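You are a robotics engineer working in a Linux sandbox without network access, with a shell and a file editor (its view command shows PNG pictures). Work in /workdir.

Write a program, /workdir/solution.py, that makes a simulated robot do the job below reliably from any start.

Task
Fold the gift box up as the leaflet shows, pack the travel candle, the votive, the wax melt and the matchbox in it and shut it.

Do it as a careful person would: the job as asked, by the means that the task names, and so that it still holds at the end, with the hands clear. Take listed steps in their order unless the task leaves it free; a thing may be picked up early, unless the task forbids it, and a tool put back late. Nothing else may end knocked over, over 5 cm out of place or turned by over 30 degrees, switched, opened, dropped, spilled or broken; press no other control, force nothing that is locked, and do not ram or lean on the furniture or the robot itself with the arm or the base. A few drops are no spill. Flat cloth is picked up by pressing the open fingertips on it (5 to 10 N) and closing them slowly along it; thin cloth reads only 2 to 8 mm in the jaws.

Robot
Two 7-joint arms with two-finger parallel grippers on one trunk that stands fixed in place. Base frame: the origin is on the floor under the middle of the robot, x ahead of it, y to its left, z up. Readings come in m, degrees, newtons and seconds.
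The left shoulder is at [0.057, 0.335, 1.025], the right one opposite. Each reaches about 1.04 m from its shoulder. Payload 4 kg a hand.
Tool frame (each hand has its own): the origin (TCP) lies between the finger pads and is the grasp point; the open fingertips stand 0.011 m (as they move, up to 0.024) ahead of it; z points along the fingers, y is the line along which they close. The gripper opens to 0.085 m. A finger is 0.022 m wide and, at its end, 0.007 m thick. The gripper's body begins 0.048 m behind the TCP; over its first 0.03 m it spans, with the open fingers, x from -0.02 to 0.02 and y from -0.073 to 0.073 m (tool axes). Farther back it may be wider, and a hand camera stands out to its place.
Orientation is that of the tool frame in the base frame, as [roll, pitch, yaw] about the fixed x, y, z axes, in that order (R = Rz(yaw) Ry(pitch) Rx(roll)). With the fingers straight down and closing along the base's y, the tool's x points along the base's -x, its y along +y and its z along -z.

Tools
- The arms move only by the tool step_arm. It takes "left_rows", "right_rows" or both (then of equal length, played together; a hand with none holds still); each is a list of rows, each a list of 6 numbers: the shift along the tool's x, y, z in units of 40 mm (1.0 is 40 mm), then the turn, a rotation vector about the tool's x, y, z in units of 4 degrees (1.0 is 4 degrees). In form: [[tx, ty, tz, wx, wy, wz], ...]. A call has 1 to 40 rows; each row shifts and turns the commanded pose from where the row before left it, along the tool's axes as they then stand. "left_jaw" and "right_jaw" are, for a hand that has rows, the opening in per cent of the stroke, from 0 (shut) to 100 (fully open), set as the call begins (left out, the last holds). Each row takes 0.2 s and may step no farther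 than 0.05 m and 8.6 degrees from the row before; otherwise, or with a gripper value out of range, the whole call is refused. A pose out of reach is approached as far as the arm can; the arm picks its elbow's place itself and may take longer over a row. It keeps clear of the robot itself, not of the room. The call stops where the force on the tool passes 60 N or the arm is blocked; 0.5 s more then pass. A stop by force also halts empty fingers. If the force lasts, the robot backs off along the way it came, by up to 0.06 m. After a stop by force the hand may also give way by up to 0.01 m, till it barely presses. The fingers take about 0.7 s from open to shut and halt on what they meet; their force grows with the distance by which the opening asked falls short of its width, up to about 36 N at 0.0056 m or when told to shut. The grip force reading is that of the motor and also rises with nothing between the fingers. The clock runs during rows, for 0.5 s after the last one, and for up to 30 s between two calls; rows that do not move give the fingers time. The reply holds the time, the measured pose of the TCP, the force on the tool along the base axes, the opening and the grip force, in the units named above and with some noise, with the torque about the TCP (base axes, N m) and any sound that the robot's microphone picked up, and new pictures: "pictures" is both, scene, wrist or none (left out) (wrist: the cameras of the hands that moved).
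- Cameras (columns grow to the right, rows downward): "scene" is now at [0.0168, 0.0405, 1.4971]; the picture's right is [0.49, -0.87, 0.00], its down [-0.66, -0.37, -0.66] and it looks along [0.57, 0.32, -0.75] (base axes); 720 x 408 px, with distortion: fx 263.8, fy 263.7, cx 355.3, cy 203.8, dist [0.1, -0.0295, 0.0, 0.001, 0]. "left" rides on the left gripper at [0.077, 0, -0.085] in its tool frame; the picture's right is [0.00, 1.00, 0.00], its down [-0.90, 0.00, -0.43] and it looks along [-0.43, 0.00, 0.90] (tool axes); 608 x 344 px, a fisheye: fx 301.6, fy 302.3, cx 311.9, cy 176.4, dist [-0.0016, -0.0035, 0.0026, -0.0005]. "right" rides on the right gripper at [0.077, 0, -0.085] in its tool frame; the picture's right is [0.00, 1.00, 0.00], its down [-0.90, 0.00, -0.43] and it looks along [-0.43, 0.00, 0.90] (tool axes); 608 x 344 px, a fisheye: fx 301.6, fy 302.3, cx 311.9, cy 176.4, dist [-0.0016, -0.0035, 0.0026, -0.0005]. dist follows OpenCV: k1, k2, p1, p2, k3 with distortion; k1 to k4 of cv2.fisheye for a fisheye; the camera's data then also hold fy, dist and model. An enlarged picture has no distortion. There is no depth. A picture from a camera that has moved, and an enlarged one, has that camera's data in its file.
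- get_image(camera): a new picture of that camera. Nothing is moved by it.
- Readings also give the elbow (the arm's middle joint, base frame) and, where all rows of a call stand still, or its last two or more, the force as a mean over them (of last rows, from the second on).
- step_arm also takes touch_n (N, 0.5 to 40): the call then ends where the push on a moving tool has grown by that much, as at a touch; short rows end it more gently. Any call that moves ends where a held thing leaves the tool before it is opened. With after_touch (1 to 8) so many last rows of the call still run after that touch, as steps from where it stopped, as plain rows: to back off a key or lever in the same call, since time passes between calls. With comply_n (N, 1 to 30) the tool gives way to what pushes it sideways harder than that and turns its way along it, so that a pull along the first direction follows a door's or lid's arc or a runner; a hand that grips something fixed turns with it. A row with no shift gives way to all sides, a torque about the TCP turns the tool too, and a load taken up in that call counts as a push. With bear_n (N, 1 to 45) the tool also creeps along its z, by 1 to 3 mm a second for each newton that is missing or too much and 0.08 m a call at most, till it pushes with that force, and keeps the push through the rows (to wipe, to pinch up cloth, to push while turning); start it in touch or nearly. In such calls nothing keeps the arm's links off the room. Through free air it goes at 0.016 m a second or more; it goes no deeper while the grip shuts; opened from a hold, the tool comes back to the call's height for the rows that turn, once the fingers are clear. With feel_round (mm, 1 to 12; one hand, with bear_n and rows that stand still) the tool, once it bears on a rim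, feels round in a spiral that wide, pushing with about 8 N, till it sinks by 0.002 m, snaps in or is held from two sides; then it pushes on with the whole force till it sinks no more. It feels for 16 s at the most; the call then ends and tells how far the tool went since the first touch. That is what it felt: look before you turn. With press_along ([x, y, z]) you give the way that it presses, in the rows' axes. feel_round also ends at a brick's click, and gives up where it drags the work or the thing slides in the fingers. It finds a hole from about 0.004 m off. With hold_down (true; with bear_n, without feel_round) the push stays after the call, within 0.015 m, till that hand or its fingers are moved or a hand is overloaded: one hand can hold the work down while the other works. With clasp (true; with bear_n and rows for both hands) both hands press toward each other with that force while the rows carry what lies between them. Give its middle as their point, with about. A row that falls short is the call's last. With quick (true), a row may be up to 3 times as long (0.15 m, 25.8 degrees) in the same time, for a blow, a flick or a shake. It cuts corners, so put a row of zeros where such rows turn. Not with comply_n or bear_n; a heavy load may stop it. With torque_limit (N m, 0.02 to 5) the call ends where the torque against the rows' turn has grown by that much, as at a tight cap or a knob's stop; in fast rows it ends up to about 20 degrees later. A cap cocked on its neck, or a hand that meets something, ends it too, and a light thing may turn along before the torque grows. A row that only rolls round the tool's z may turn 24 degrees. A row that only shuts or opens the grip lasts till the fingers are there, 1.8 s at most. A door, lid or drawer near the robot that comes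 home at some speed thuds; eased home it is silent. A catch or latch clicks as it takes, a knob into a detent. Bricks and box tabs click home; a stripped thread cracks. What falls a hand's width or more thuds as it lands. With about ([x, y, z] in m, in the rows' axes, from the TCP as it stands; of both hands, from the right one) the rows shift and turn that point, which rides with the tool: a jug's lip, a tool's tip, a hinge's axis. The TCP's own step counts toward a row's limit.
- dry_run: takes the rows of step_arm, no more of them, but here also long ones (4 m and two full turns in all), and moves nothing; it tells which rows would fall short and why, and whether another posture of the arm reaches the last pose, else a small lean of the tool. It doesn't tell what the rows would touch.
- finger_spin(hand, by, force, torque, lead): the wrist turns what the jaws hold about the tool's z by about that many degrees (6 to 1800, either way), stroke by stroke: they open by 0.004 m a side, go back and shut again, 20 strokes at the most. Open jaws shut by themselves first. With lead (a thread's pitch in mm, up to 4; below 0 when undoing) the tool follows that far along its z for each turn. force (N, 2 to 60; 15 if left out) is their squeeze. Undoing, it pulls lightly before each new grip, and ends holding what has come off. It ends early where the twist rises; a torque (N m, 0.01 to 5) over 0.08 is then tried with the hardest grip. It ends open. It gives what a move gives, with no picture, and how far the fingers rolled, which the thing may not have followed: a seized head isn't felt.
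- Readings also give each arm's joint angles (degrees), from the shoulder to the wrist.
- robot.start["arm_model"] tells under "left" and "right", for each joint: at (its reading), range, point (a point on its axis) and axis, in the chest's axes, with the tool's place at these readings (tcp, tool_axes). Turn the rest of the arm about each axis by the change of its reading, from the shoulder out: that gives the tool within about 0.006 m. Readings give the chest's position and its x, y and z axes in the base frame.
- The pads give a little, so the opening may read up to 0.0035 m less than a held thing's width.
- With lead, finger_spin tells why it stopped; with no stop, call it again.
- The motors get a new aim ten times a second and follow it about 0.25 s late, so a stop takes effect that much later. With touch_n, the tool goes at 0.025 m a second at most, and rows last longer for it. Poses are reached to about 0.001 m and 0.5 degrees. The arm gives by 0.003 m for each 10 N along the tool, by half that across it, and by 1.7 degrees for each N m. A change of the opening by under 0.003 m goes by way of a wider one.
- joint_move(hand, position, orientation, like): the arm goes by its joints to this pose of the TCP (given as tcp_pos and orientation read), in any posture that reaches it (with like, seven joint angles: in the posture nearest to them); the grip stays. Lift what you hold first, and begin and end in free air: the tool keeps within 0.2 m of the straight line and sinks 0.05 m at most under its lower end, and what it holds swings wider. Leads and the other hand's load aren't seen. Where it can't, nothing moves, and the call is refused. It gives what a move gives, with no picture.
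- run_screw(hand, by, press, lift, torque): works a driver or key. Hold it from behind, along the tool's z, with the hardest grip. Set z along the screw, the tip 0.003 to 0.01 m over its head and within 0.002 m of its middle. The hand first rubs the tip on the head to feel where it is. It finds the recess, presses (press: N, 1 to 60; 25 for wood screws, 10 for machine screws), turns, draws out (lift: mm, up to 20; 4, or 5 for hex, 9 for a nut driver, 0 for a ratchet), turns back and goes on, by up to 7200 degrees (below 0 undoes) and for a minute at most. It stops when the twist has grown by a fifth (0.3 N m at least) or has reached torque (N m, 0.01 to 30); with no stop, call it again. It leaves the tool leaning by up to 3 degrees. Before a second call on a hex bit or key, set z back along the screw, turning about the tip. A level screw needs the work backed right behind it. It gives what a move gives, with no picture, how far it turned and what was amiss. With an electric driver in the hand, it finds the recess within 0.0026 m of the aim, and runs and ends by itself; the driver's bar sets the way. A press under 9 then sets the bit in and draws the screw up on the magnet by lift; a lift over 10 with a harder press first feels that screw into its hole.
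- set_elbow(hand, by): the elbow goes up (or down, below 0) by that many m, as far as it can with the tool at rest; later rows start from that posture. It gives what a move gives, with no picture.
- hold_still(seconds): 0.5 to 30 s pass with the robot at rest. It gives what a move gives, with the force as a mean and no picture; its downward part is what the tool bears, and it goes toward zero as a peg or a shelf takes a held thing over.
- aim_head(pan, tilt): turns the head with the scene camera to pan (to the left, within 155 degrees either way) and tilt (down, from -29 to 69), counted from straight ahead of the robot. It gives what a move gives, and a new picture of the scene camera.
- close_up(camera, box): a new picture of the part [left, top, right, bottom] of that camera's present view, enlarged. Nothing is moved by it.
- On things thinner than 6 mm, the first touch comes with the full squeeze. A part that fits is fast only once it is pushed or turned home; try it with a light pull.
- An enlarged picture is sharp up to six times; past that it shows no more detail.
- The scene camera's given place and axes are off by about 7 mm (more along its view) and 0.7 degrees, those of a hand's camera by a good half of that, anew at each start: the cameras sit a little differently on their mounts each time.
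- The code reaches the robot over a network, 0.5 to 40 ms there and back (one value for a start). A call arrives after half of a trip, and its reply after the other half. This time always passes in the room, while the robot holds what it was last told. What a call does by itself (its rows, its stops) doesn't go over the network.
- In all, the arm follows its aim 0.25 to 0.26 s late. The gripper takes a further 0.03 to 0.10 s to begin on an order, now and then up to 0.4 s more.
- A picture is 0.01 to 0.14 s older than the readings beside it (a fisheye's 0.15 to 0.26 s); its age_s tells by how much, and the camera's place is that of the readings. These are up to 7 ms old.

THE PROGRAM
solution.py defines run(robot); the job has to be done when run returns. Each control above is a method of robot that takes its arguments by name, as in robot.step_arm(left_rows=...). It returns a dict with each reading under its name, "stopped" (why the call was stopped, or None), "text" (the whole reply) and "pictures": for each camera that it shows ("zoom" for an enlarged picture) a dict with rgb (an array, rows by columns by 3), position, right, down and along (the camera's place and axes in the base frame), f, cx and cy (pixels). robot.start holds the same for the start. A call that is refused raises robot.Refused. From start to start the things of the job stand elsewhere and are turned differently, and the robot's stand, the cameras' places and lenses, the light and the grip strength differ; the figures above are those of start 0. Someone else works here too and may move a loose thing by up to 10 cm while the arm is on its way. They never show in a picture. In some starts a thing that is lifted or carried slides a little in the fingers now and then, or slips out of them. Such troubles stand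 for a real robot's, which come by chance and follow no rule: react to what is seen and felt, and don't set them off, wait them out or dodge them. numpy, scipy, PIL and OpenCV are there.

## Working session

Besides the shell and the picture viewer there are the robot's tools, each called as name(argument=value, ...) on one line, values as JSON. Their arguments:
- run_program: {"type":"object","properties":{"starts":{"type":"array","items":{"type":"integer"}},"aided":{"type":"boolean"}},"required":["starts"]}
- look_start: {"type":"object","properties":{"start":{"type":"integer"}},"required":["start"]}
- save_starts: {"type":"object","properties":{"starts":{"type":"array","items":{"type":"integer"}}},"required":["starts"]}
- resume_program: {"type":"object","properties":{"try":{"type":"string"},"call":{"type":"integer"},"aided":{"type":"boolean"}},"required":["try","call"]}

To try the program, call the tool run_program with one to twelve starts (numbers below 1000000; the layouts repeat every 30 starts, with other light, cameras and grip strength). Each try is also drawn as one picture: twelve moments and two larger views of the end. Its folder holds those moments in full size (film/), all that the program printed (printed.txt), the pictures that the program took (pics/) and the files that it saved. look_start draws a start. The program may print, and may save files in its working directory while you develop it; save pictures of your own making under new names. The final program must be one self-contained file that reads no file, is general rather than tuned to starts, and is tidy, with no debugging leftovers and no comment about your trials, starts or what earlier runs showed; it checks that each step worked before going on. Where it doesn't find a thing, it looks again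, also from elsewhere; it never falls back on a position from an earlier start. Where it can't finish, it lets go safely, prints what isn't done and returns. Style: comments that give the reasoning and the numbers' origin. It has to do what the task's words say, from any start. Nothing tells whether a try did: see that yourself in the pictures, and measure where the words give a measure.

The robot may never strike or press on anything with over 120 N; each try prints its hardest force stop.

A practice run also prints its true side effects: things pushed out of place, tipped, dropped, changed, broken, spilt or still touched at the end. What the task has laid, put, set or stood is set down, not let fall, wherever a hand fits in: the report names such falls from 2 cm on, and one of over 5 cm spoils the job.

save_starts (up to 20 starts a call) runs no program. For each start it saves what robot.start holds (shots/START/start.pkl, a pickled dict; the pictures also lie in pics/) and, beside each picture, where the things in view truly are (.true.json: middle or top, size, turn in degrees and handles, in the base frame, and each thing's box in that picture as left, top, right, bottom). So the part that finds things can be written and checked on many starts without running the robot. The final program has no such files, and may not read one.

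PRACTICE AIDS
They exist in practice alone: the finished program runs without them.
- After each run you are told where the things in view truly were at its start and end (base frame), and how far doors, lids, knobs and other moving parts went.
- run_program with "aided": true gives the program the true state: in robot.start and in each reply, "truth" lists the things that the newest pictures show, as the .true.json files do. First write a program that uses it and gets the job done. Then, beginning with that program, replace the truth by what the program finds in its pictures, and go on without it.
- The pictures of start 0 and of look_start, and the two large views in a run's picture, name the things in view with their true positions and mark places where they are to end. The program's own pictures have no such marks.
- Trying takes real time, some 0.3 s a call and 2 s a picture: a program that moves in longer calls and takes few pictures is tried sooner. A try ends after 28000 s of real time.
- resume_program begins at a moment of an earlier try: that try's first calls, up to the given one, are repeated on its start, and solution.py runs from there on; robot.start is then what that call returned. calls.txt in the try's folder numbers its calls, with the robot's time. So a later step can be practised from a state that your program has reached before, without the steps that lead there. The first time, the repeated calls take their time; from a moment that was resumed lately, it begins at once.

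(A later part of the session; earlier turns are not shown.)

run_program(starts=[63,66,67,75,79,82,84,85], aided=true)

```text
start 63: the program ran to its end; ended at 383 s after 311 calls; force stops 0; side effects: none; picture: runs/072_start63/film.png
truly, at the start (base frame, m): gift box middle [0.428, -0.037, 0.741], turned -131.0 degrees; travel candle middle [0.375, 0.298, 0.753], turned 21.0 degrees; gift box inside top [0.429, -0.038, 0.743], turned -131.0 degrees; votive middle [0.46, -0.267, 0.754], turned -161.0 degrees; wax melt middle [0.649, 0.072, 0.749], turned 4.0 degrees; matchbox middle [0.614, -0.29, 0.748], turned -97.0 degrees; gift box left front ear middle [0.423, 0.084, 0.741], turned to 0.0 degrees (shut 90.0, open 0.0); gift box left side middle [0.486, 0.03, 0.741], turned to 0.0 degrees (shut 90.0, open 0.0); heart note shelf middle [0.528, -0.393, 0.748], turned 0.0 degrees; gift box right lid wing middle [0.498, -0.202, 0.741], turned to 0.0 degrees (shut 90.0, open 0.0); gift box right back ear middle [0.431, -0.157, 0.741], turned to 0.0 degrees (shut 90.0, open 0.0); gift box left back ear middle [0.547, -0.023, 0.741], turned to 0.0 degrees (shut 90.0, open 0.0); gift box front wall middle [0.365, 0.016, 0.741], turned to -0.0 degrees (shut 90.0, open 0.0); gift box wall top middle [0.35, 0.03, 0.741], turned to 0.0 degrees (shut 90.0, open 0.0); gift box inner wall middle [0.334, 0.043, 0.741], turned to 0.0 degrees (shut 90.0, open 0.0); base note shelf middle [0.528, -0.469, 0.748], turned 0.0 degrees
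truly, at the end (base frame, m): gift box middle [0.473, 0.05, 0.741], turned -165.0 degrees; travel candle middle [0.375, 0.298, 0.753], turned 21.0 degrees; gift box inside top [0.474, 0.048, 0.743], turned -165.0 degrees; votive middle [0.46, -0.267, 0.754], turned -161.0 degrees; wax melt middle [0.649, 0.072, 0.749], turned 4.0 degrees; matchbox middle [0.614, -0.29, 0.748], turned -97.0 degrees; gift box wall top middle [0.457, 0.109, 0.776], turned to 91.5 degrees (shut 90.0, open 0.0); gift box front wall middle [0.456, 0.112, 0.759], turned to 89.1 degrees (shut 90.0, open 0.0); gift box inner wall middle [0.458, 0.105, 0.759], turned to 87.3 degrees (shut 90.0, open 0.0); gift box right side middle [0.404, 0.031, 0.759], turned to 89.3 degrees (shut 90.0, open 0.0); gift box left side middle [0.542, 0.068, 0.759], turned to 89.3 degrees (shut 90.0, open 0.0); gift box right back ear middle [0.439, -0.021, 0.759], turned to 93.0 degrees (shut 90.0, open 0.0); gift box left back ear middle [0.538, 0.004, 0.759], turned to 90.8 degrees (shut 90.0, open 0.0); gift box back wall middle [0.494, -0.029, 0.741], turned to -0.0 degrees (shut 90.0, open 0.0); gift box right lid wing middle [0.438, -0.126, 0.742], turned to 0.0 degrees (shut 90.0, open 0.0); gift box lid middle [0.514, -0.103, 0.741], turned to 0.0 degrees (shut 90.0, open 0.0)
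truly, parts that move: gift box left front ear turns from 90 (shut) to 0 (open) degrees: 0 at the start, -78.9 to 172 on the way, 89.4 at the end; gift box left side turns from 90 (shut) to 0 (open) degrees: 0 at the start, 0 to 161.4 on the way, 89.3 at the end; gift box right lid wing turns from 90 (shut) to 0 (open) degrees: 0 at the start, 0 to 0 on the way, 0 at the end; gift box right back ear turns from 90 (shut) to 0 (open) degrees: 0 at the start, -78.8 to 172 on the way, 93 at the end; gift box left back ear turns from 90 (shut) to 0 (open) degrees: 0 at the start, -78.9 to 172 on the way, 90.8 at the end; gift box front wall turns from 90 (shut) to 0 (open) degrees: -0 at the start, -0.2 to 91 on the way, 89.1 at the end; gift box wall top turns from 90 (shut) to 0 (open) degrees: 0 at the start, 0 to 98.8 on the way, 91.5 at the end; gift box inner wall turns from 90 (shut) to 0 (open) degrees: 0 at the start, 0 to 109.2 on the way, 87.3 at the end

start 66: the program ran to its end; ended at 487 s after 352 calls; force stops 0; side effects: none; picture: runs/072_start66/film.png
truly, at the start (base frame, m): gift box middle [0.545, 0.231, 0.741], turned 154.0 degrees; travel candle middle [0.359, 0.25, 0.753], turned 127.0 degrees; gift box inside top [0.544, 0.229, 0.743], turned 154.0 degrees; votive middle [0.624, -0.061, 0.754], turned -67.0 degrees; wax melt middle [0.39, 0.173, 0.749], turned 44.0 degrees; matchbox middle [0.815, -0.077, 0.748], turned -156.0 degrees; gift box right front ear middle [0.502, 0.343, 0.741], turned to 0.0 degrees (shut 90.0, open 0.0); gift box wall top middle [0.591, 0.323, 0.741], turned to 0.0 degrees (shut 90.0, open 0.0); gift box inner wall middle [0.6, 0.341, 0.741], turned to 0.0 degrees (shut 90.0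, open 0.0); gift box front wall middle [0.581, 0.304, 0.741], turned to -0.0 degrees (shut 90.0, open 0.0); gift box right side middle [0.465, 0.27, 0.741], turned to 0.0 degrees (shut 90.0, open 0.0); gift box right back ear middle [0.43, 0.197, 0.741], turned to 0.0 degrees (shut 90.0, open 0.0); gift box left front ear middle [0.661, 0.265, 0.741], turned to 0.0 degrees (shut 90.0, open 0.0); gift box back wall middle [0.509, 0.157, 0.741], turned to -0.0 degrees (shut 90.0, open 0.0); gift box left side middle [0.625, 0.191, 0.741], turned to 0.0 degrees (shut 90.0, open 0.0); leaflet middle [0.816, 0.386, 0.873], turned -50.0 degrees
truly, at the end (base frame, m): gift box middle [0.577, 0.121, 0.741], turned -165.0 degrees; travel candle middle [0.502, 0.438, 0.753], turned 127.0 degrees; gift box inside top [0.578, 0.12, 0.743], turned -165.0 degrees; votive middle [0.647, -0.174, 0.754], turned -65.0 degrees; wax melt middle [0.428, 0.38, 0.749], turned 44.0 degrees; matchbox middle [0.815, -0.077, 0.748], turned -156.0 degrees; gift box wall top middle [0.562, 0.18, 0.776], turned to 91.2 degrees (shut 90.0, open 0.0); gift box front wall middle [0.561, 0.184, 0.759], turned to 89.1 degrees (shut 90.0, open 0.0); gift box inner wall middle [0.563, 0.177, 0.759], turned to 87.6 degrees (shut 90.0, open 0.0); gift box right side middle [0.508, 0.103, 0.759], turned to 89.2 degrees (shut 90.0, open 0.0); gift box left side middle [0.647, 0.14, 0.759], turned to 89.2 degrees (shut 90.0, open 0.0); gift box right back ear middle [0.543, 0.049, 0.759], turned to 88.1 degrees (shut 90.0, open 0.0); gift box left back ear middle [0.643, 0.076, 0.759], turned to 90.6 degrees (shut 90.0, open 0.0); gift box back wall middle [0.598, 0.042, 0.742], turned to 0.0 degrees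 (shut 90.0, open 0.0); gift box right lid wing middle [0.541, -0.054, 0.742], turned to 0.1 degrees (shut 90.0, open 0.0); gift box lid middle [0.618, -0.032, 0.742], turned to -0.0 degrees (shut 90.0, open 0.0)
truly, parts that move: gift box right front ear turns from 90 (shut) to 0 (open) degrees: 0 at the start, -78.8 to 172 on the way, 89.4 at the end; gift box wall top turns from 90 (shut) to 0 (open) degrees: 0 at the start, 0 to 98.6 on the way, 91.2 at the end; gift box inner wall turns from 90 (shut) to 0 (open) degrees: 0 at the start, 0 to 108.3 on the way, 87.6 at the end; gift box front wall turns from 90 (shut) to 0 (open) degrees: -0 at the start, -0 to 91 on the way, 89.1 at the end; gift box right side turns from 90 (shut) to 0 (open) degrees: 0 at the start, 0 to 161.8 on the way, 89.2 at the end; gift box right back ear turns from 90 (shut) to 0 (open) degrees: 0 at the start, -78.9 to 172 on the way, 88.1 at the end; gift box left front ear turns from 90 (shut) to 0 (open) degrees: 0 at the start, -78.9 to 172 on the way, 89.4 at the end; gift box back wall turns from 90 (shut) to 0 (open) degrees: -0 at the start, -0 to 0.4 on the way, 0 at the end

start 67: the program ran to its end; ended at 559 s after 425 calls; force stops 0; side effects: none; picture: runs/072_start67/film.png
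truly, at the start (base frame, m): gift box middle [0.468, -0.328, 0.741], turned -123.0 degrees; travel candle middle [0.459, -0.05, 0.753], turned 59.0 degrees; gift box inside top [0.469, -0.329, 0.743], turned -123.0 degrees; votive middle [0.45, -0.491, 0.754], turned 63.0 degrees; wax melt middle [0.524, -0.175, 0.749], turned 116.0 degrees; matchbox middle [0.505, -0.639, 0.748], turned -107.0 degrees; gift box right side middle [0.419, -0.403, 0.741], turned to 0.0 degrees (shut 90.0, open 0.0); gift box right back ear middle [0.487, -0.447, 0.741], turned to 0.0 degrees (shut 90.0, open 0.0); gift box right front ear middle [0.351, -0.358, 0.741], turned to 0.0 degrees (shut 90.0, open 0.0); gift box right lid wing middle [0.558, -0.483, 0.741], turned to 0.0 degrees (shut 90.0, open 0.0); gift box back wall middle [0.536, -0.373, 0.741], turned to -0.0 degrees (shut 90.0, open 0.0); gift box left front ear middle [0.448, -0.209, 0.741], turned to 0.0 degrees (shut 90.0, open 0.0); gift box front wall middle [0.399, -0.284, 0.741], turned to -0.0 degrees (shut 90.0, open 0.0); gift box wall top middle [0.382, -0.272, 0.741], turned to 0.0 degrees (shut 90.0, open 0.0); gift box inner wall middle [0.365, -0.261, 0.741], turned to 0.0 degrees (shut 90.0, open 0.0); gift box lid middle [0.6, -0.415, 0.741], turned to -0.0 degrees (shut 90.0, open 0.0)
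truly, at the end (base frame, m): gift box middle [0.403, -0.124, 0.741], turned 179.0 degrees; travel candle middle [0.578, -0.052, 0.753], turned 59.0 degrees; gift box inside top [0.403, -0.126, 0.743], turned 179.0 degrees; votive middle [0.45, -0.491, 0.754], turned 63.0 degrees; wax melt middle [0.59, -0.159, 0.749], turned 120.0 degrees; matchbox middle [0.505, -0.639, 0.748], turned -107.0 degrees; gift box inner wall middle [0.404, -0.051, 0.778], turned to 59.3 degrees (shut 90.0, open 0.0); gift box wall top middle [0.404, -0.035, 0.768], turned to 56.8 degrees (shut 90.0, open 0.0); gift box left front ear middle [0.456, -0.063, 0.761], turned to 87.2 degrees (shut 90.0, open 0.0); gift box left back ear middle [0.455, -0.185, 0.761], turned to 91.7 degrees (shut 90.0, open 0.0); gift box front wall middle [0.404, -0.047, 0.753], turned to 42.1 degrees (shut 90.0, open 0.0); gift box left side middle [0.476, -0.126, 0.759], turned to 84.3 degrees (shut 90.0, open 0.0); gift box right back ear middle [0.349, -0.184, 0.76], turned to 90.9 degrees (shut 90.0, open 0.0); gift box right front ear middle [0.352, -0.062, 0.761], turned to 88.6 degrees (shut 90.0, open 0.0); gift box back wall middle [0.401, -0.206, 0.742], turned to 0.3 degrees (shut 90.0, open 0.0); gift box right side middle [0.33, -0.123, 0.759], turned to 85.3 degrees (shut 90.0, open 0.0)
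truly, parts that move: gift box right side turns from 90 (shut) to 0 (open) degrees: 0 at the start, 0 to 161.7 on the way, 85.3 at the end; gift box right back ear turns from 90 (shut) to 0 (open) degrees: 0 at the start, -78.9 to 172 on the way, 90.9 at the end; gift box right front ear turns from 90 (shut) to 0 (open) degrees: 0 at the start, -78.9 to 172 on the way, 88.6 at the end; gift box right lid wing turns from 90 (shut) to 0 (open) degrees: 0 at the start, 0 to 0.1 on the way, 0.1 at the end; gift box back wall turns from 90 (shut) to 0 (open) degrees: -0 at the start, -0.3 to 1.1 on the way, 0.3 at the end; gift box left front ear turns from 90 (shut) to 0 (open) degrees: 0 at the start, -78.9 to 172 on the way, 87.2 at the end; gift box front wall turns from 90 (shut) to 0 (open) degrees: -0 at the start, -0 to 91 on the way, 42.1 at the end; gift box wall top turns from 90 (shut) to 0 (open) degrees: 0 at the start, 0 to 98.7 on the way, 56.8 at the end

start 75: the program ran to its end; ended at 465 s after 333 calls; force stops 0; side effects: none; picture: runs/072_start75/film.png
truly, at the start (base frame, m): gift box middle [0.452, -0.317, 0.741], turned 89.0 degrees; travel candle middle [0.42, -0.503, 0.753], turned 100.0 degrees; gift box inside top [0.45, -0.317, 0.743], turned 89.0 degrees; votive middle [0.583, -0.587, 0.754], turned -131.0 degrees; wax melt middle [0.412, -0.145, 0.749], turned -58.0 degrees; matchbox middle [0.339, -0.566, 0.748], turned 13.0 degrees; gift box left front ear middle [0.532, -0.408, 0.741], turned to 0.0 degrees (shut 90.0, open 0.0); gift box left side middle [0.45, -0.407, 0.741], turned to 0.0 degrees (shut 90.0, open 0.0); gift box left back ear middle [0.369, -0.404, 0.741], turned to 0.0 degrees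 (shut 90.0, open 0.0); gift box front wall middle [0.534, -0.319, 0.741], turned to -0.0 degrees (shut 90.0, open 0.0); gift box wall top middle [0.555, -0.32, 0.741], turned to -0.0 degrees (shut 90.0, open 0.0); gift box inner wall middle [0.575, -0.32, 0.741], turned to -0.0 degrees (shut 90.0, open 0.0); heart note shelf middle [0.478, -0.793, 0.748], turned 0.0 degrees; gift box right back ear middle [0.373, -0.227, 0.741], turned to 0.0 degrees (shut 90.0, open 0.0); leaflet middle [0.829, -0.444, 0.873], turned -90.0 degrees; gift box right side middle [0.454, -0.228, 0.741], turned to 0.0 degrees (shut 90.0, open 0.0)
truly, at the end (base frame, m): gift box middle [0.469, -0.213, 0.741], turned -15.0 degrees; travel candle middle [0.425, -0.521, 0.753], turned 100.0 degrees; gift box inside top [0.469, -0.211, 0.743], turned -15.0 degrees; votive middle [0.583, -0.587, 0.754], turned -131.0 degrees; wax melt middle [0.295, -0.023, 0.749], turned -60.0 degrees; matchbox middle [0.339, -0.566, 0.748], turned 13.0 degrees; gift box wall top middle [0.453, -0.272, 0.777], turned to 79.8 degrees (shut 90.0, open 0.0); gift box right front ear middle [0.502, -0.285, 0.76], turned to 89.4 degrees (shut 90.0, open 0.0); gift box inner wall middle [0.454, -0.268, 0.76], turned to 98.8 degrees (shut 90.0, open 0.0); gift box front wall middle [0.452, -0.275, 0.759], turned to 89.2 degrees (shut 90.0, open 0.0); gift box left back ear middle [0.434, -0.141, 0.76], turned to 91.5 degrees (shut 90.0, open 0.0); gift box right back ear middle [0.535, -0.168, 0.76], turned to 90.0 degrees (shut 90.0, open 0.0); gift box left side middle [0.399, -0.194, 0.759], turned to 87.7 degrees (shut 90.0, open 0.0); gift box right side middle [0.538, -0.232, 0.759], turned to 87.7 degrees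 (shut 90.0, open 0.0); gift box back wall middle [0.49, -0.134, 0.742], turned to 0.1 degrees (shut 90.0, open 0.0); gift box left front ear middle [0.403, -0.258, 0.76], turned to 89.4 degrees (shut 90.0, open 0.0)
truly, parts that move: gift box left front ear turns from 90 (shut) to 0 (open) degrees: 0 at the start, -78.9 to 172.1 on the way, 89.4 at the end; gift box left side turns from 90 (shut) to 0 (open) degrees: 0 at the start, 0 to 161.8 on the way, 87.7 at the end; gift box left back ear turns from 90 (shut) to 0 (open) degrees: 0 at the start, -78.9 to 172.1 on the way, 91.5 at the end; gift box front wall turns from 90 (shut) to 0 (open) degrees: -0 at the start, -0 to 91 on the way, 89.2 at the end; gift box wall top turns from 90 (shut) to 0 (open) degrees: -0 at the start, -0 to 98.9 on the way, 79.8 at the end; gift box inner wall turns from 90 (shut) to 0 (open) degrees: -0 at the start, -0 to 108.7 on the way, 98.8 at the end; gift box right back ear turns from 90 (shut) to 0 (open) degrees: 0 at the start, -78.8 to 172 on the way, 90 at the end; gift box right side turns from 90 (shut) to 0 (open) degrees: 0 at the start, 0 to 161.5 on the way, 87.7 at the end

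start 79: the program ran to its end; ended at 447 s after 352 calls; force stops 0; side effects: none; picture: runs/072_start79/film.png
truly, at the start (base frame, m): gift box middle [0.644, 0.057, 0.741], turned 103.0 degrees; travel candle middle [0.395, 0.19, 0.753], turned 98.0 degrees; gift box inside top [0.642, 0.057, 0.743], turned 103.0 degrees; votive middle [0.765, -0.173, 0.754], turned -68.0 degrees; wax melt middle [0.499, 0.295, 0.749], turned -175.0 degrees; matchbox middle [0.935, 0.068, 0.748], turned 96.0 degrees; gift box left lid wing middle [0.505, -0.057, 0.741], turned to 0.0 degrees (shut 90.0, open 0.0); gift box left back ear middle [0.585, -0.048, 0.741], turned to 0.0 degrees (shut 90.0, open 0.0); gift box lid middle [0.49, 0.022, 0.741], turned to -0.0 degrees (shut 90.0, open 0.0); gift box left side middle [0.664, -0.03, 0.741], turned to 0.0 degrees (shut 90.0, open 0.0); gift box lid flap middle [0.42, 0.005, 0.741], turned to 0.0 degrees (shut 90.0, open 0.0); gift box back wall middle [0.564, 0.039, 0.741], turned to -0.0 degrees (shut 90.0, open 0.0); gift box right lid wing middle [0.47, 0.099, 0.741], turned to 0.0 degrees (shut 90.0, open 0.0); gift box right back ear middle [0.545, 0.125, 0.741], turned to 0.0 degrees (shut 90.0, open 0.0); gift box left front ear middle [0.744, -0.011, 0.741], turned to 0.0 degrees (shut 90.0, open 0.0); gift box right side middle [0.624, 0.144, 0.741], turned to 0.0 degrees (shut 90.0, open 0.0)
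truly, at the end (base frame, m): gift box middle [0.536, 0.146, 0.742], turned -165.0 degrees; travel candle middle [0.362, 0.17, 0.753], turned 98.0 degrees; gift box inside top [0.536, 0.144, 0.743], turned -165.0 degrees; votive middle [0.765, -0.173, 0.754], turned -68.0 degrees; wax melt middle [0.562, 0.366, 0.749], turned -175.0 degrees; matchbox middle [0.935, 0.068, 0.748], turned 96.0 degrees; gift box wall top middle [0.52, 0.205, 0.776], turned to 92.4 degrees (shut 90.0, open 0.0); gift box front wall middle [0.52, 0.208, 0.759], turned to 89.1 degrees (shut 90.0, open 0.0); gift box inner wall middle [0.521, 0.201, 0.759], turned to 86.4 degrees (shut 90.0, open 0.0); gift box right side middle [0.467, 0.127, 0.759], turned to 89.5 degrees (shut 90.0, open 0.0); gift box left side middle [0.605, 0.164, 0.759], turned to 89.5 degrees (shut 90.0, open 0.0); gift box right back ear middle [0.502, 0.074, 0.759], turned to 90.9 degrees (shut 90.0, open 0.0); gift box left back ear middle [0.601, 0.1, 0.759], turned to 90.8 degrees (shut 90.0, open 0.0); gift box back wall middle [0.557, 0.066, 0.742], turned to -0.0 degrees (shut 90.0, open 0.0); gift box right lid wing middle [0.5, -0.03, 0.742], turned to 0.0 degrees (shut 90.0, open 0.0); gift box lid middle [0.576, -0.007, 0.741], turned to 0.0 degrees (shut 90.0, open 0.0)
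truly, parts that move: gift box left lid wing turns from 90 (shut) to 0 (open) degrees: 0 at the start, 0 to 0 on the way, 0 at the end; gift box left back ear turns from 90 (shut) to 0 (open) degrees: 0 at the start, -78.9 to 172 on the way, 90.8 at the end; gift box lid turns from 90 (shut) to 0 (open) degrees: -0 at the start, -0 to -0 on the way, 0 at the end; gift box left side turns from 90 (shut) to 0 (open) degrees: 0 at the start, 0 to 161.2 on the way, 89.5 at the end; gift box lid flap turns from 90 (shut) to 0 (open) degrees: 0 at the start, 0 to 0 on the way, -0 at the end; gift box back wall turns from 90 (shut) to 0 (open) degrees: -0 at the start, -0.3 to 0.3 on the way, -0 at the end; gift box right lid wing turns from 90 (shut) to 0 (open) degrees: 0 at the start, 0 to 0 on the way, 0 at the end; gift box right back ear turns from 90 (shut) to 0 (open) degrees: 0 at the start, -78.9 to 172 on the way, 90.9 at the end

start 82: the program ran to its end; ended at 431 s after 288 calls; force stops 0; side effects: none; picture: runs/072_start82/film.png
truly, at the start (base frame, m): gift box middle [0.616, -0.135, 0.741], turned -19.0 degrees; travel candle middle [0.455, -0.039, 0.753], turned 155.0 degrees; gift box inside top [0.617, -0.134, 0.743], turned -19.0 degrees; votive middle [0.879, -0.185, 0.754], turned 146.0 degrees; wax melt middle [0.516, 0.137, 0.749], turned -83.0 degrees; matchbox middle [0.872, -0.321, 0.748], turned 5.0 degrees; gift box left lid wing middle [0.592, 0.043, 0.741], turned to 0.0 degrees (shut 90.0, open 0.0); gift box inner wall middle [0.577, -0.252, 0.741], turned to 0.0 degrees (shut 90.0, open 0.0); gift box left back ear middle [0.558, -0.03, 0.741], turned to 0.0 degrees (shut 90.0, open 0.0); gift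 box wall top middle [0.583, -0.232, 0.741], turned to 0.0 degrees (shut 90.0, open 0.0); gift box front wall middle [0.59, -0.213, 0.741], turned to -0.0 degrees (shut 90.0, open 0.0); gift box lid middle [0.667, 0.015, 0.741], turned to -0.0 degrees (shut 90.0, open 0.0); gift box lid flap middle [0.69, 0.083, 0.741], turned to 0.0 degrees (shut 90.0, open 0.0); gift box left front ear middle [0.506, -0.184, 0.741], turned to 0.0 degrees (shut 90.0, open 0.0); gift box right front ear middle [0.674, -0.241, 0.741], turned to 0.0 degrees (shut 90.0, open 0.0); gift box back wall middle [0.642, -0.058, 0.741], turned to -0.0 degrees (shut 90.0, open 0.0)
truly, at the end (base frame, m): gift box middle [0.526, 0.048, 0.741], turned -164.0 degrees; travel candle middle [0.305, 0.034, 0.753], turned 154.0 degrees; gift box inside top [0.527, 0.046, 0.743], turned -164.0 degrees; votive middle [0.879, -0.185, 0.754], turned 146.0 degrees; wax melt middle [0.515, 0.258, 0.749], turned -83.0 degrees; matchbox middle [0.872, -0.321, 0.748], turned 5.0 degrees; gift box wall top middle [0.51, 0.106, 0.777], turned to 76.5 degrees (shut 90.0, open 0.0); gift box left front ear middle [0.559, 0.12, 0.76], turned to 89.4 degrees (shut 90.0, open 0.0); gift box inner wall middle [0.511, 0.103, 0.761], turned to 102.0 degrees (shut 90.0, open 0.0); gift box front wall middle [0.509, 0.109, 0.759], turned to 89.3 degrees (shut 90.0, open 0.0); gift box left back ear middle [0.593, 0.003, 0.76], turned to 91.3 degrees (shut 90.0, open 0.0); gift box right back ear middle [0.492, -0.024, 0.76], turned to 91.4 degrees (shut 90.0, open 0.0); gift box left side middle [0.596, 0.067, 0.759], turned to 87.6 degrees (shut 90.0, open 0.0); gift box back wall middle [0.548, -0.031, 0.742], turned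 to 0.0 degrees (shut 90.0, open 0.0); gift box right side middle [0.457, 0.028, 0.759], turned to 87.5 degrees (shut 90.0, open 0.0); gift box lid middle [0.569, -0.105, 0.742], turned to -0.0 degrees (shut 90.0, open 0.0)
truly, parts that move: gift box left lid wing turns from 90 (shut) to 0 (open) degrees: 0 at the start, 0 to 0 on the way, -0 at the end; gift box inner wall turns from 90 (shut) to 0 (open) degrees: 0 at the start, 0 to 108.8 on the way, 102 at the end; gift box left back ear turns from 90 (shut) to 0 (open) degrees: 0 at the start, -78.9 to 172.1 on the way, 91.3 at the end; gift box wall top turns from 90 (shut) to 0 (open) degrees: 0 at the start, 0 to 97.7 on the way, 76.5 at the end; gift box front wall turns from 90 (shut) to 0 (open) degrees: -0 at the start, -0.2 to 91 on the way, 89.3 at the end; gift box lid turns from 90 (shut) to 0 (open) degrees: -0 at the start, -0 to 0.1 on the way, -0 at the end; gift box lid flap turns from 90 (shut) to 0 (open) degrees: 0 at the start, 0 to 0 on the way, -0 at the end; gift box left front ear turns from 90 (shut) to 0 (open) degrees: 0 at the start, -78.9 to 172.1 on the way, 89.4 at the end

start 84: the program ran to its end; ended at 453 s after 328 calls; force stops 0; side effects: none; picture: runs/072_start84/film.png
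truly, at the start (base frame, m): gift box middle [0.493, -0.399, 0.741], turned 70.0 degrees; travel candle middle [0.451, -0.096, 0.753], turned 66.0 degrees; gift box inside top [0.491, -0.399, 0.743], turned 70.0 degrees; votive middle [0.377, -0.608, 0.754], turned 61.0 degrees; wax melt middle [0.63, -0.21, 0.749], turned 70.0 degrees; matchbox middle [0.577, -0.592, 0.748], turned -73.0 degrees; gift box left front ear middle [0.539, -0.511, 0.741], turned to 0.0 degrees (shut 90.0, open 0.0); gift box left side middle [0.462, -0.483, 0.741], turned to 0.0 degrees (shut 90.0, open 0.0); heart note shelf middle [0.528, -0.743, 0.748], turned 0.0 degrees; gift box front wall middle [0.57, -0.428, 0.741], turned to -0.0 degrees (shut 90.0, open 0.0); gift box wall top middle [0.589, -0.435, 0.741], turned to -0.0 degrees (shut 90.0, open 0.0); gift box inner wall middle [0.608, -0.443, 0.741], turned to 0.0 degrees (shut 90.0, open 0.0); gift box left back ear middle [0.386, -0.454, 0.741], turned to 0.0 degrees (shut 90.0, open 0.0); gift box back wall middle [0.416, -0.371, 0.741], turned to -0.0 degrees (shut 90.0, open 0.0); base note shelf middle [0.528, -0.819, 0.748], turned 0.0 degrees; gift box right front ear middle [0.601, -0.345, 0.741], turned to -0.0 degrees (shut 90.0, open 0.0)
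truly, at the end (base frame, m): gift box middle [0.399, -0.221, 0.741], turned 0.0 degrees; travel candle middle [0.56, -0.114, 0.753], turned 66.0 degrees; gift box inside top [0.399, -0.22, 0.743], turned 0.0 degrees; votive middle [0.377, -0.608, 0.754], turned 61.0 degrees; wax melt middle [0.63, -0.21, 0.749], turned 70.0 degrees; matchbox middle [0.577, -0.592, 0.748], turned -73.0 degrees; gift box wall top middle [0.399, -0.282, 0.776], turned to 92.3 degrees (shut 90.0, open 0.0); gift box left side middle [0.327, -0.221, 0.759], turned to 89.5 degrees (shut 90.0, open 0.0); gift box front wall middle [0.399, -0.286, 0.759], turned to 89.1 degrees (shut 90.0, open 0.0); gift box inner wall middle [0.399, -0.279, 0.759], turned to 86.6 degrees (shut 90.0, open 0.0); gift box right side middle [0.47, -0.222, 0.759], turned to 89.5 degrees (shut 90.0, open 0.0); gift box left back ear middle [0.347, -0.161, 0.759], turned to 90.9 degrees (shut 90.0, open 0.0); gift box right back ear middle [0.45, -0.161, 0.759], turned to 91.0 degrees (shut 90.0, open 0.0); gift box back wall middle [0.399, -0.14, 0.742], turned to 0.0 degrees (shut 90.0, open 0.0); gift box left lid wing middle [0.319, -0.061, 0.742], turned to 0.0 degrees (shut 90.0, open 0.0); gift box lid middle [0.399, -0.063, 0.742], turned to -0.0 degrees (shut 90.0, open 0.0)
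truly, parts that move: gift box left front ear turns from 90 (shut) to 0 (open) degrees: 0 at the start, -78.9 to 172 on the way, 89.4 at the end; gift box left side turns from 90 (shut) to 0 (open) degrees: 0 at the start, 0 to 161.8 on the way, 89.5 at the end; gift box front wall turns from 90 (shut) to 0 (open) degrees: -0 at the start, -0 to 91.4 on the way, 89.1 at the end; gift box wall top turns from 90 (shut) to 0 (open) degrees: -0 at the start, -0 to 98.7 on the way, 92.3 at the end; gift box inner wall turns from 90 (shut) to 0 (open) degrees: 0 at the start, 0 to 109 on the way, 86.6 at the end; gift box left back ear turns from 90 (shut) to 0 (open) degrees: 0 at the start, -78.9 to 172 on the way, 90.9 at the end; gift box back wall turns from 90 (shut) to 0 (open) degrees: -0 at the start, -0.3 to 0.4 on the way, 0 at the end; gift box right front ear turns from 90 (shut) to 0 (open) degrees: -0 at the start, -78.8 to 172 on the way, 89.4 at the end

start 85: the program ran to its end; ended at 427 s after 329 calls; force stops 0; side effects: none; picture: runs/072_start85/film.png
truly, at the start (base frame, m): gift box middle [0.524, 0.028, 0.741], turned -124.0 degrees; travel candle middle [0.581, 0.212, 0.753], turned -178.0 degrees; gift box inside top [0.525, 0.027, 0.743], turned -124.0 degrees; votive middle [0.835, -0.075, 0.754], turned -161.0 degrees; wax melt middle [0.625, 0.303, 0.749], turned 128.0 degrees; matchbox middle [0.76, 0.126, 0.748], turned -130.0 degrees; gift box right back ear middle [0.541, -0.091, 0.741], turned to 0.0 degrees (shut 90.0, open 0.0); gift box right lid wing middle [0.612, -0.129, 0.741], turned to 0.0 degrees (shut 90.0, open 0.0); gift box right side middle [0.474, -0.046, 0.741], turned to 0.0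 degrees (shut 90.0, open 0.0); gift box back wall middle [0.591, -0.019, 0.741], turned to -0.0 degrees (shut 90.0, open 0.0); gift box lid middle [0.655, -0.062, 0.741], turned to -0.0 degrees (shut 90.0, open 0.0); gift box left front ear middle [0.506, 0.147, 0.741], turned to 0.0 degrees (shut 90.0, open 0.0); gift box right front ear middle [0.406, 0.0, 0.741], turned to 0.0 degrees (shut 90.0, open 0.0); gift box lid flap middle [0.714, -0.102, 0.741], turned to 0.0 degrees (shut 90.0, open 0.0); gift box inner wall middle [0.422, 0.097, 0.741], turned to 0.0 degrees (shut 90.0, open 0.0); gift box wall top middle [0.439, 0.085, 0.741], turned to 0.0 degrees (shut 90.0, open 0.0)
truly, at the end (base frame, m): gift box middle [0.517, 0.093, 0.741], turned -165.0 degrees; travel candle middle [0.5, 0.308, 0.753], turned -178.0 degrees; gift box inside top [0.517, 0.091, 0.743], turned -165.0 degrees; votive middle [0.835, -0.075, 0.754], turned -161.0 degrees; wax melt middle [0.625, 0.303, 0.749], turned 128.0 degrees; matchbox middle [0.76, 0.126, 0.748], turned -130.0 degrees; gift box wall top middle [0.501, 0.152, 0.777], turned to 90.0 degrees (shut 90.0, open 0.0); gift box inner wall middle [0.502, 0.148, 0.759], turned to 88.8 degrees (shut 90.0, open 0.0); gift box front wall middle [0.5, 0.155, 0.759], turned to 89.1 degrees (shut 90.0, open 0.0); gift box right side middle [0.448, 0.074, 0.759], turned to 89.3 degrees (shut 90.0, open 0.0); gift box left side middle [0.586, 0.112, 0.759], turned to 89.3 degrees (shut 90.0, open 0.0); gift box right back ear middle [0.483, 0.021, 0.759], turned to 91.3 degrees (shut 90.0, open 0.0); gift box left back ear middle [0.582, 0.049, 0.759], turned to 93.1 degrees (shut 90.0, open 0.0); gift box back wall middle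 [0.538, 0.014, 0.742], turned to 0.0 degrees (shut 90.0, open 0.0); gift box right lid wing middle [0.482, -0.083, 0.742], turned to 0.0 degrees (shut 90.0, open 0.0); gift box lid middle [0.558, -0.06, 0.742], turned to 0.0 degrees (shut 90.0, open 0.0)
truly, parts that move: gift box right back ear turns from 90 (shut) to 0 (open) degrees: 0 at the start, -78.9 to 172 on the way, 91.3 at the end; gift box right lid wing turns from 90 (shut) to 0 (open) degrees: 0 at the start, 0 to 0 on the way, 0 at the end; gift box right side turns from 90 (shut) to 0 (open) degrees: 0 at the start, 0 to 161.8 on the way, 89.3 at the end; gift box back wall turns from 90 (shut) to 0 (open) degrees: -0 at the start, -0.2 to 0.4 on the way, 0 at the end; gift box lid turns from 90 (shut) to 0 (open) degrees: -0 at the start, -0 to -0 on the way, 0 at the end; gift box left front ear turns from 90 (shut) to 0 (open) degrees: 0 at the start, -78.9 to 172 on the way, 89.4 at the end; gift box right front ear turns from 90 (shut) to 0 (open) degrees: 0 at the start, -78.9 to 172 on the way, 89.4 at the end; gift box lid flap turns from 90 (shut) to 0 (open) degrees: 0 at the start, 0 to 0 on the way, 0 at the end
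```

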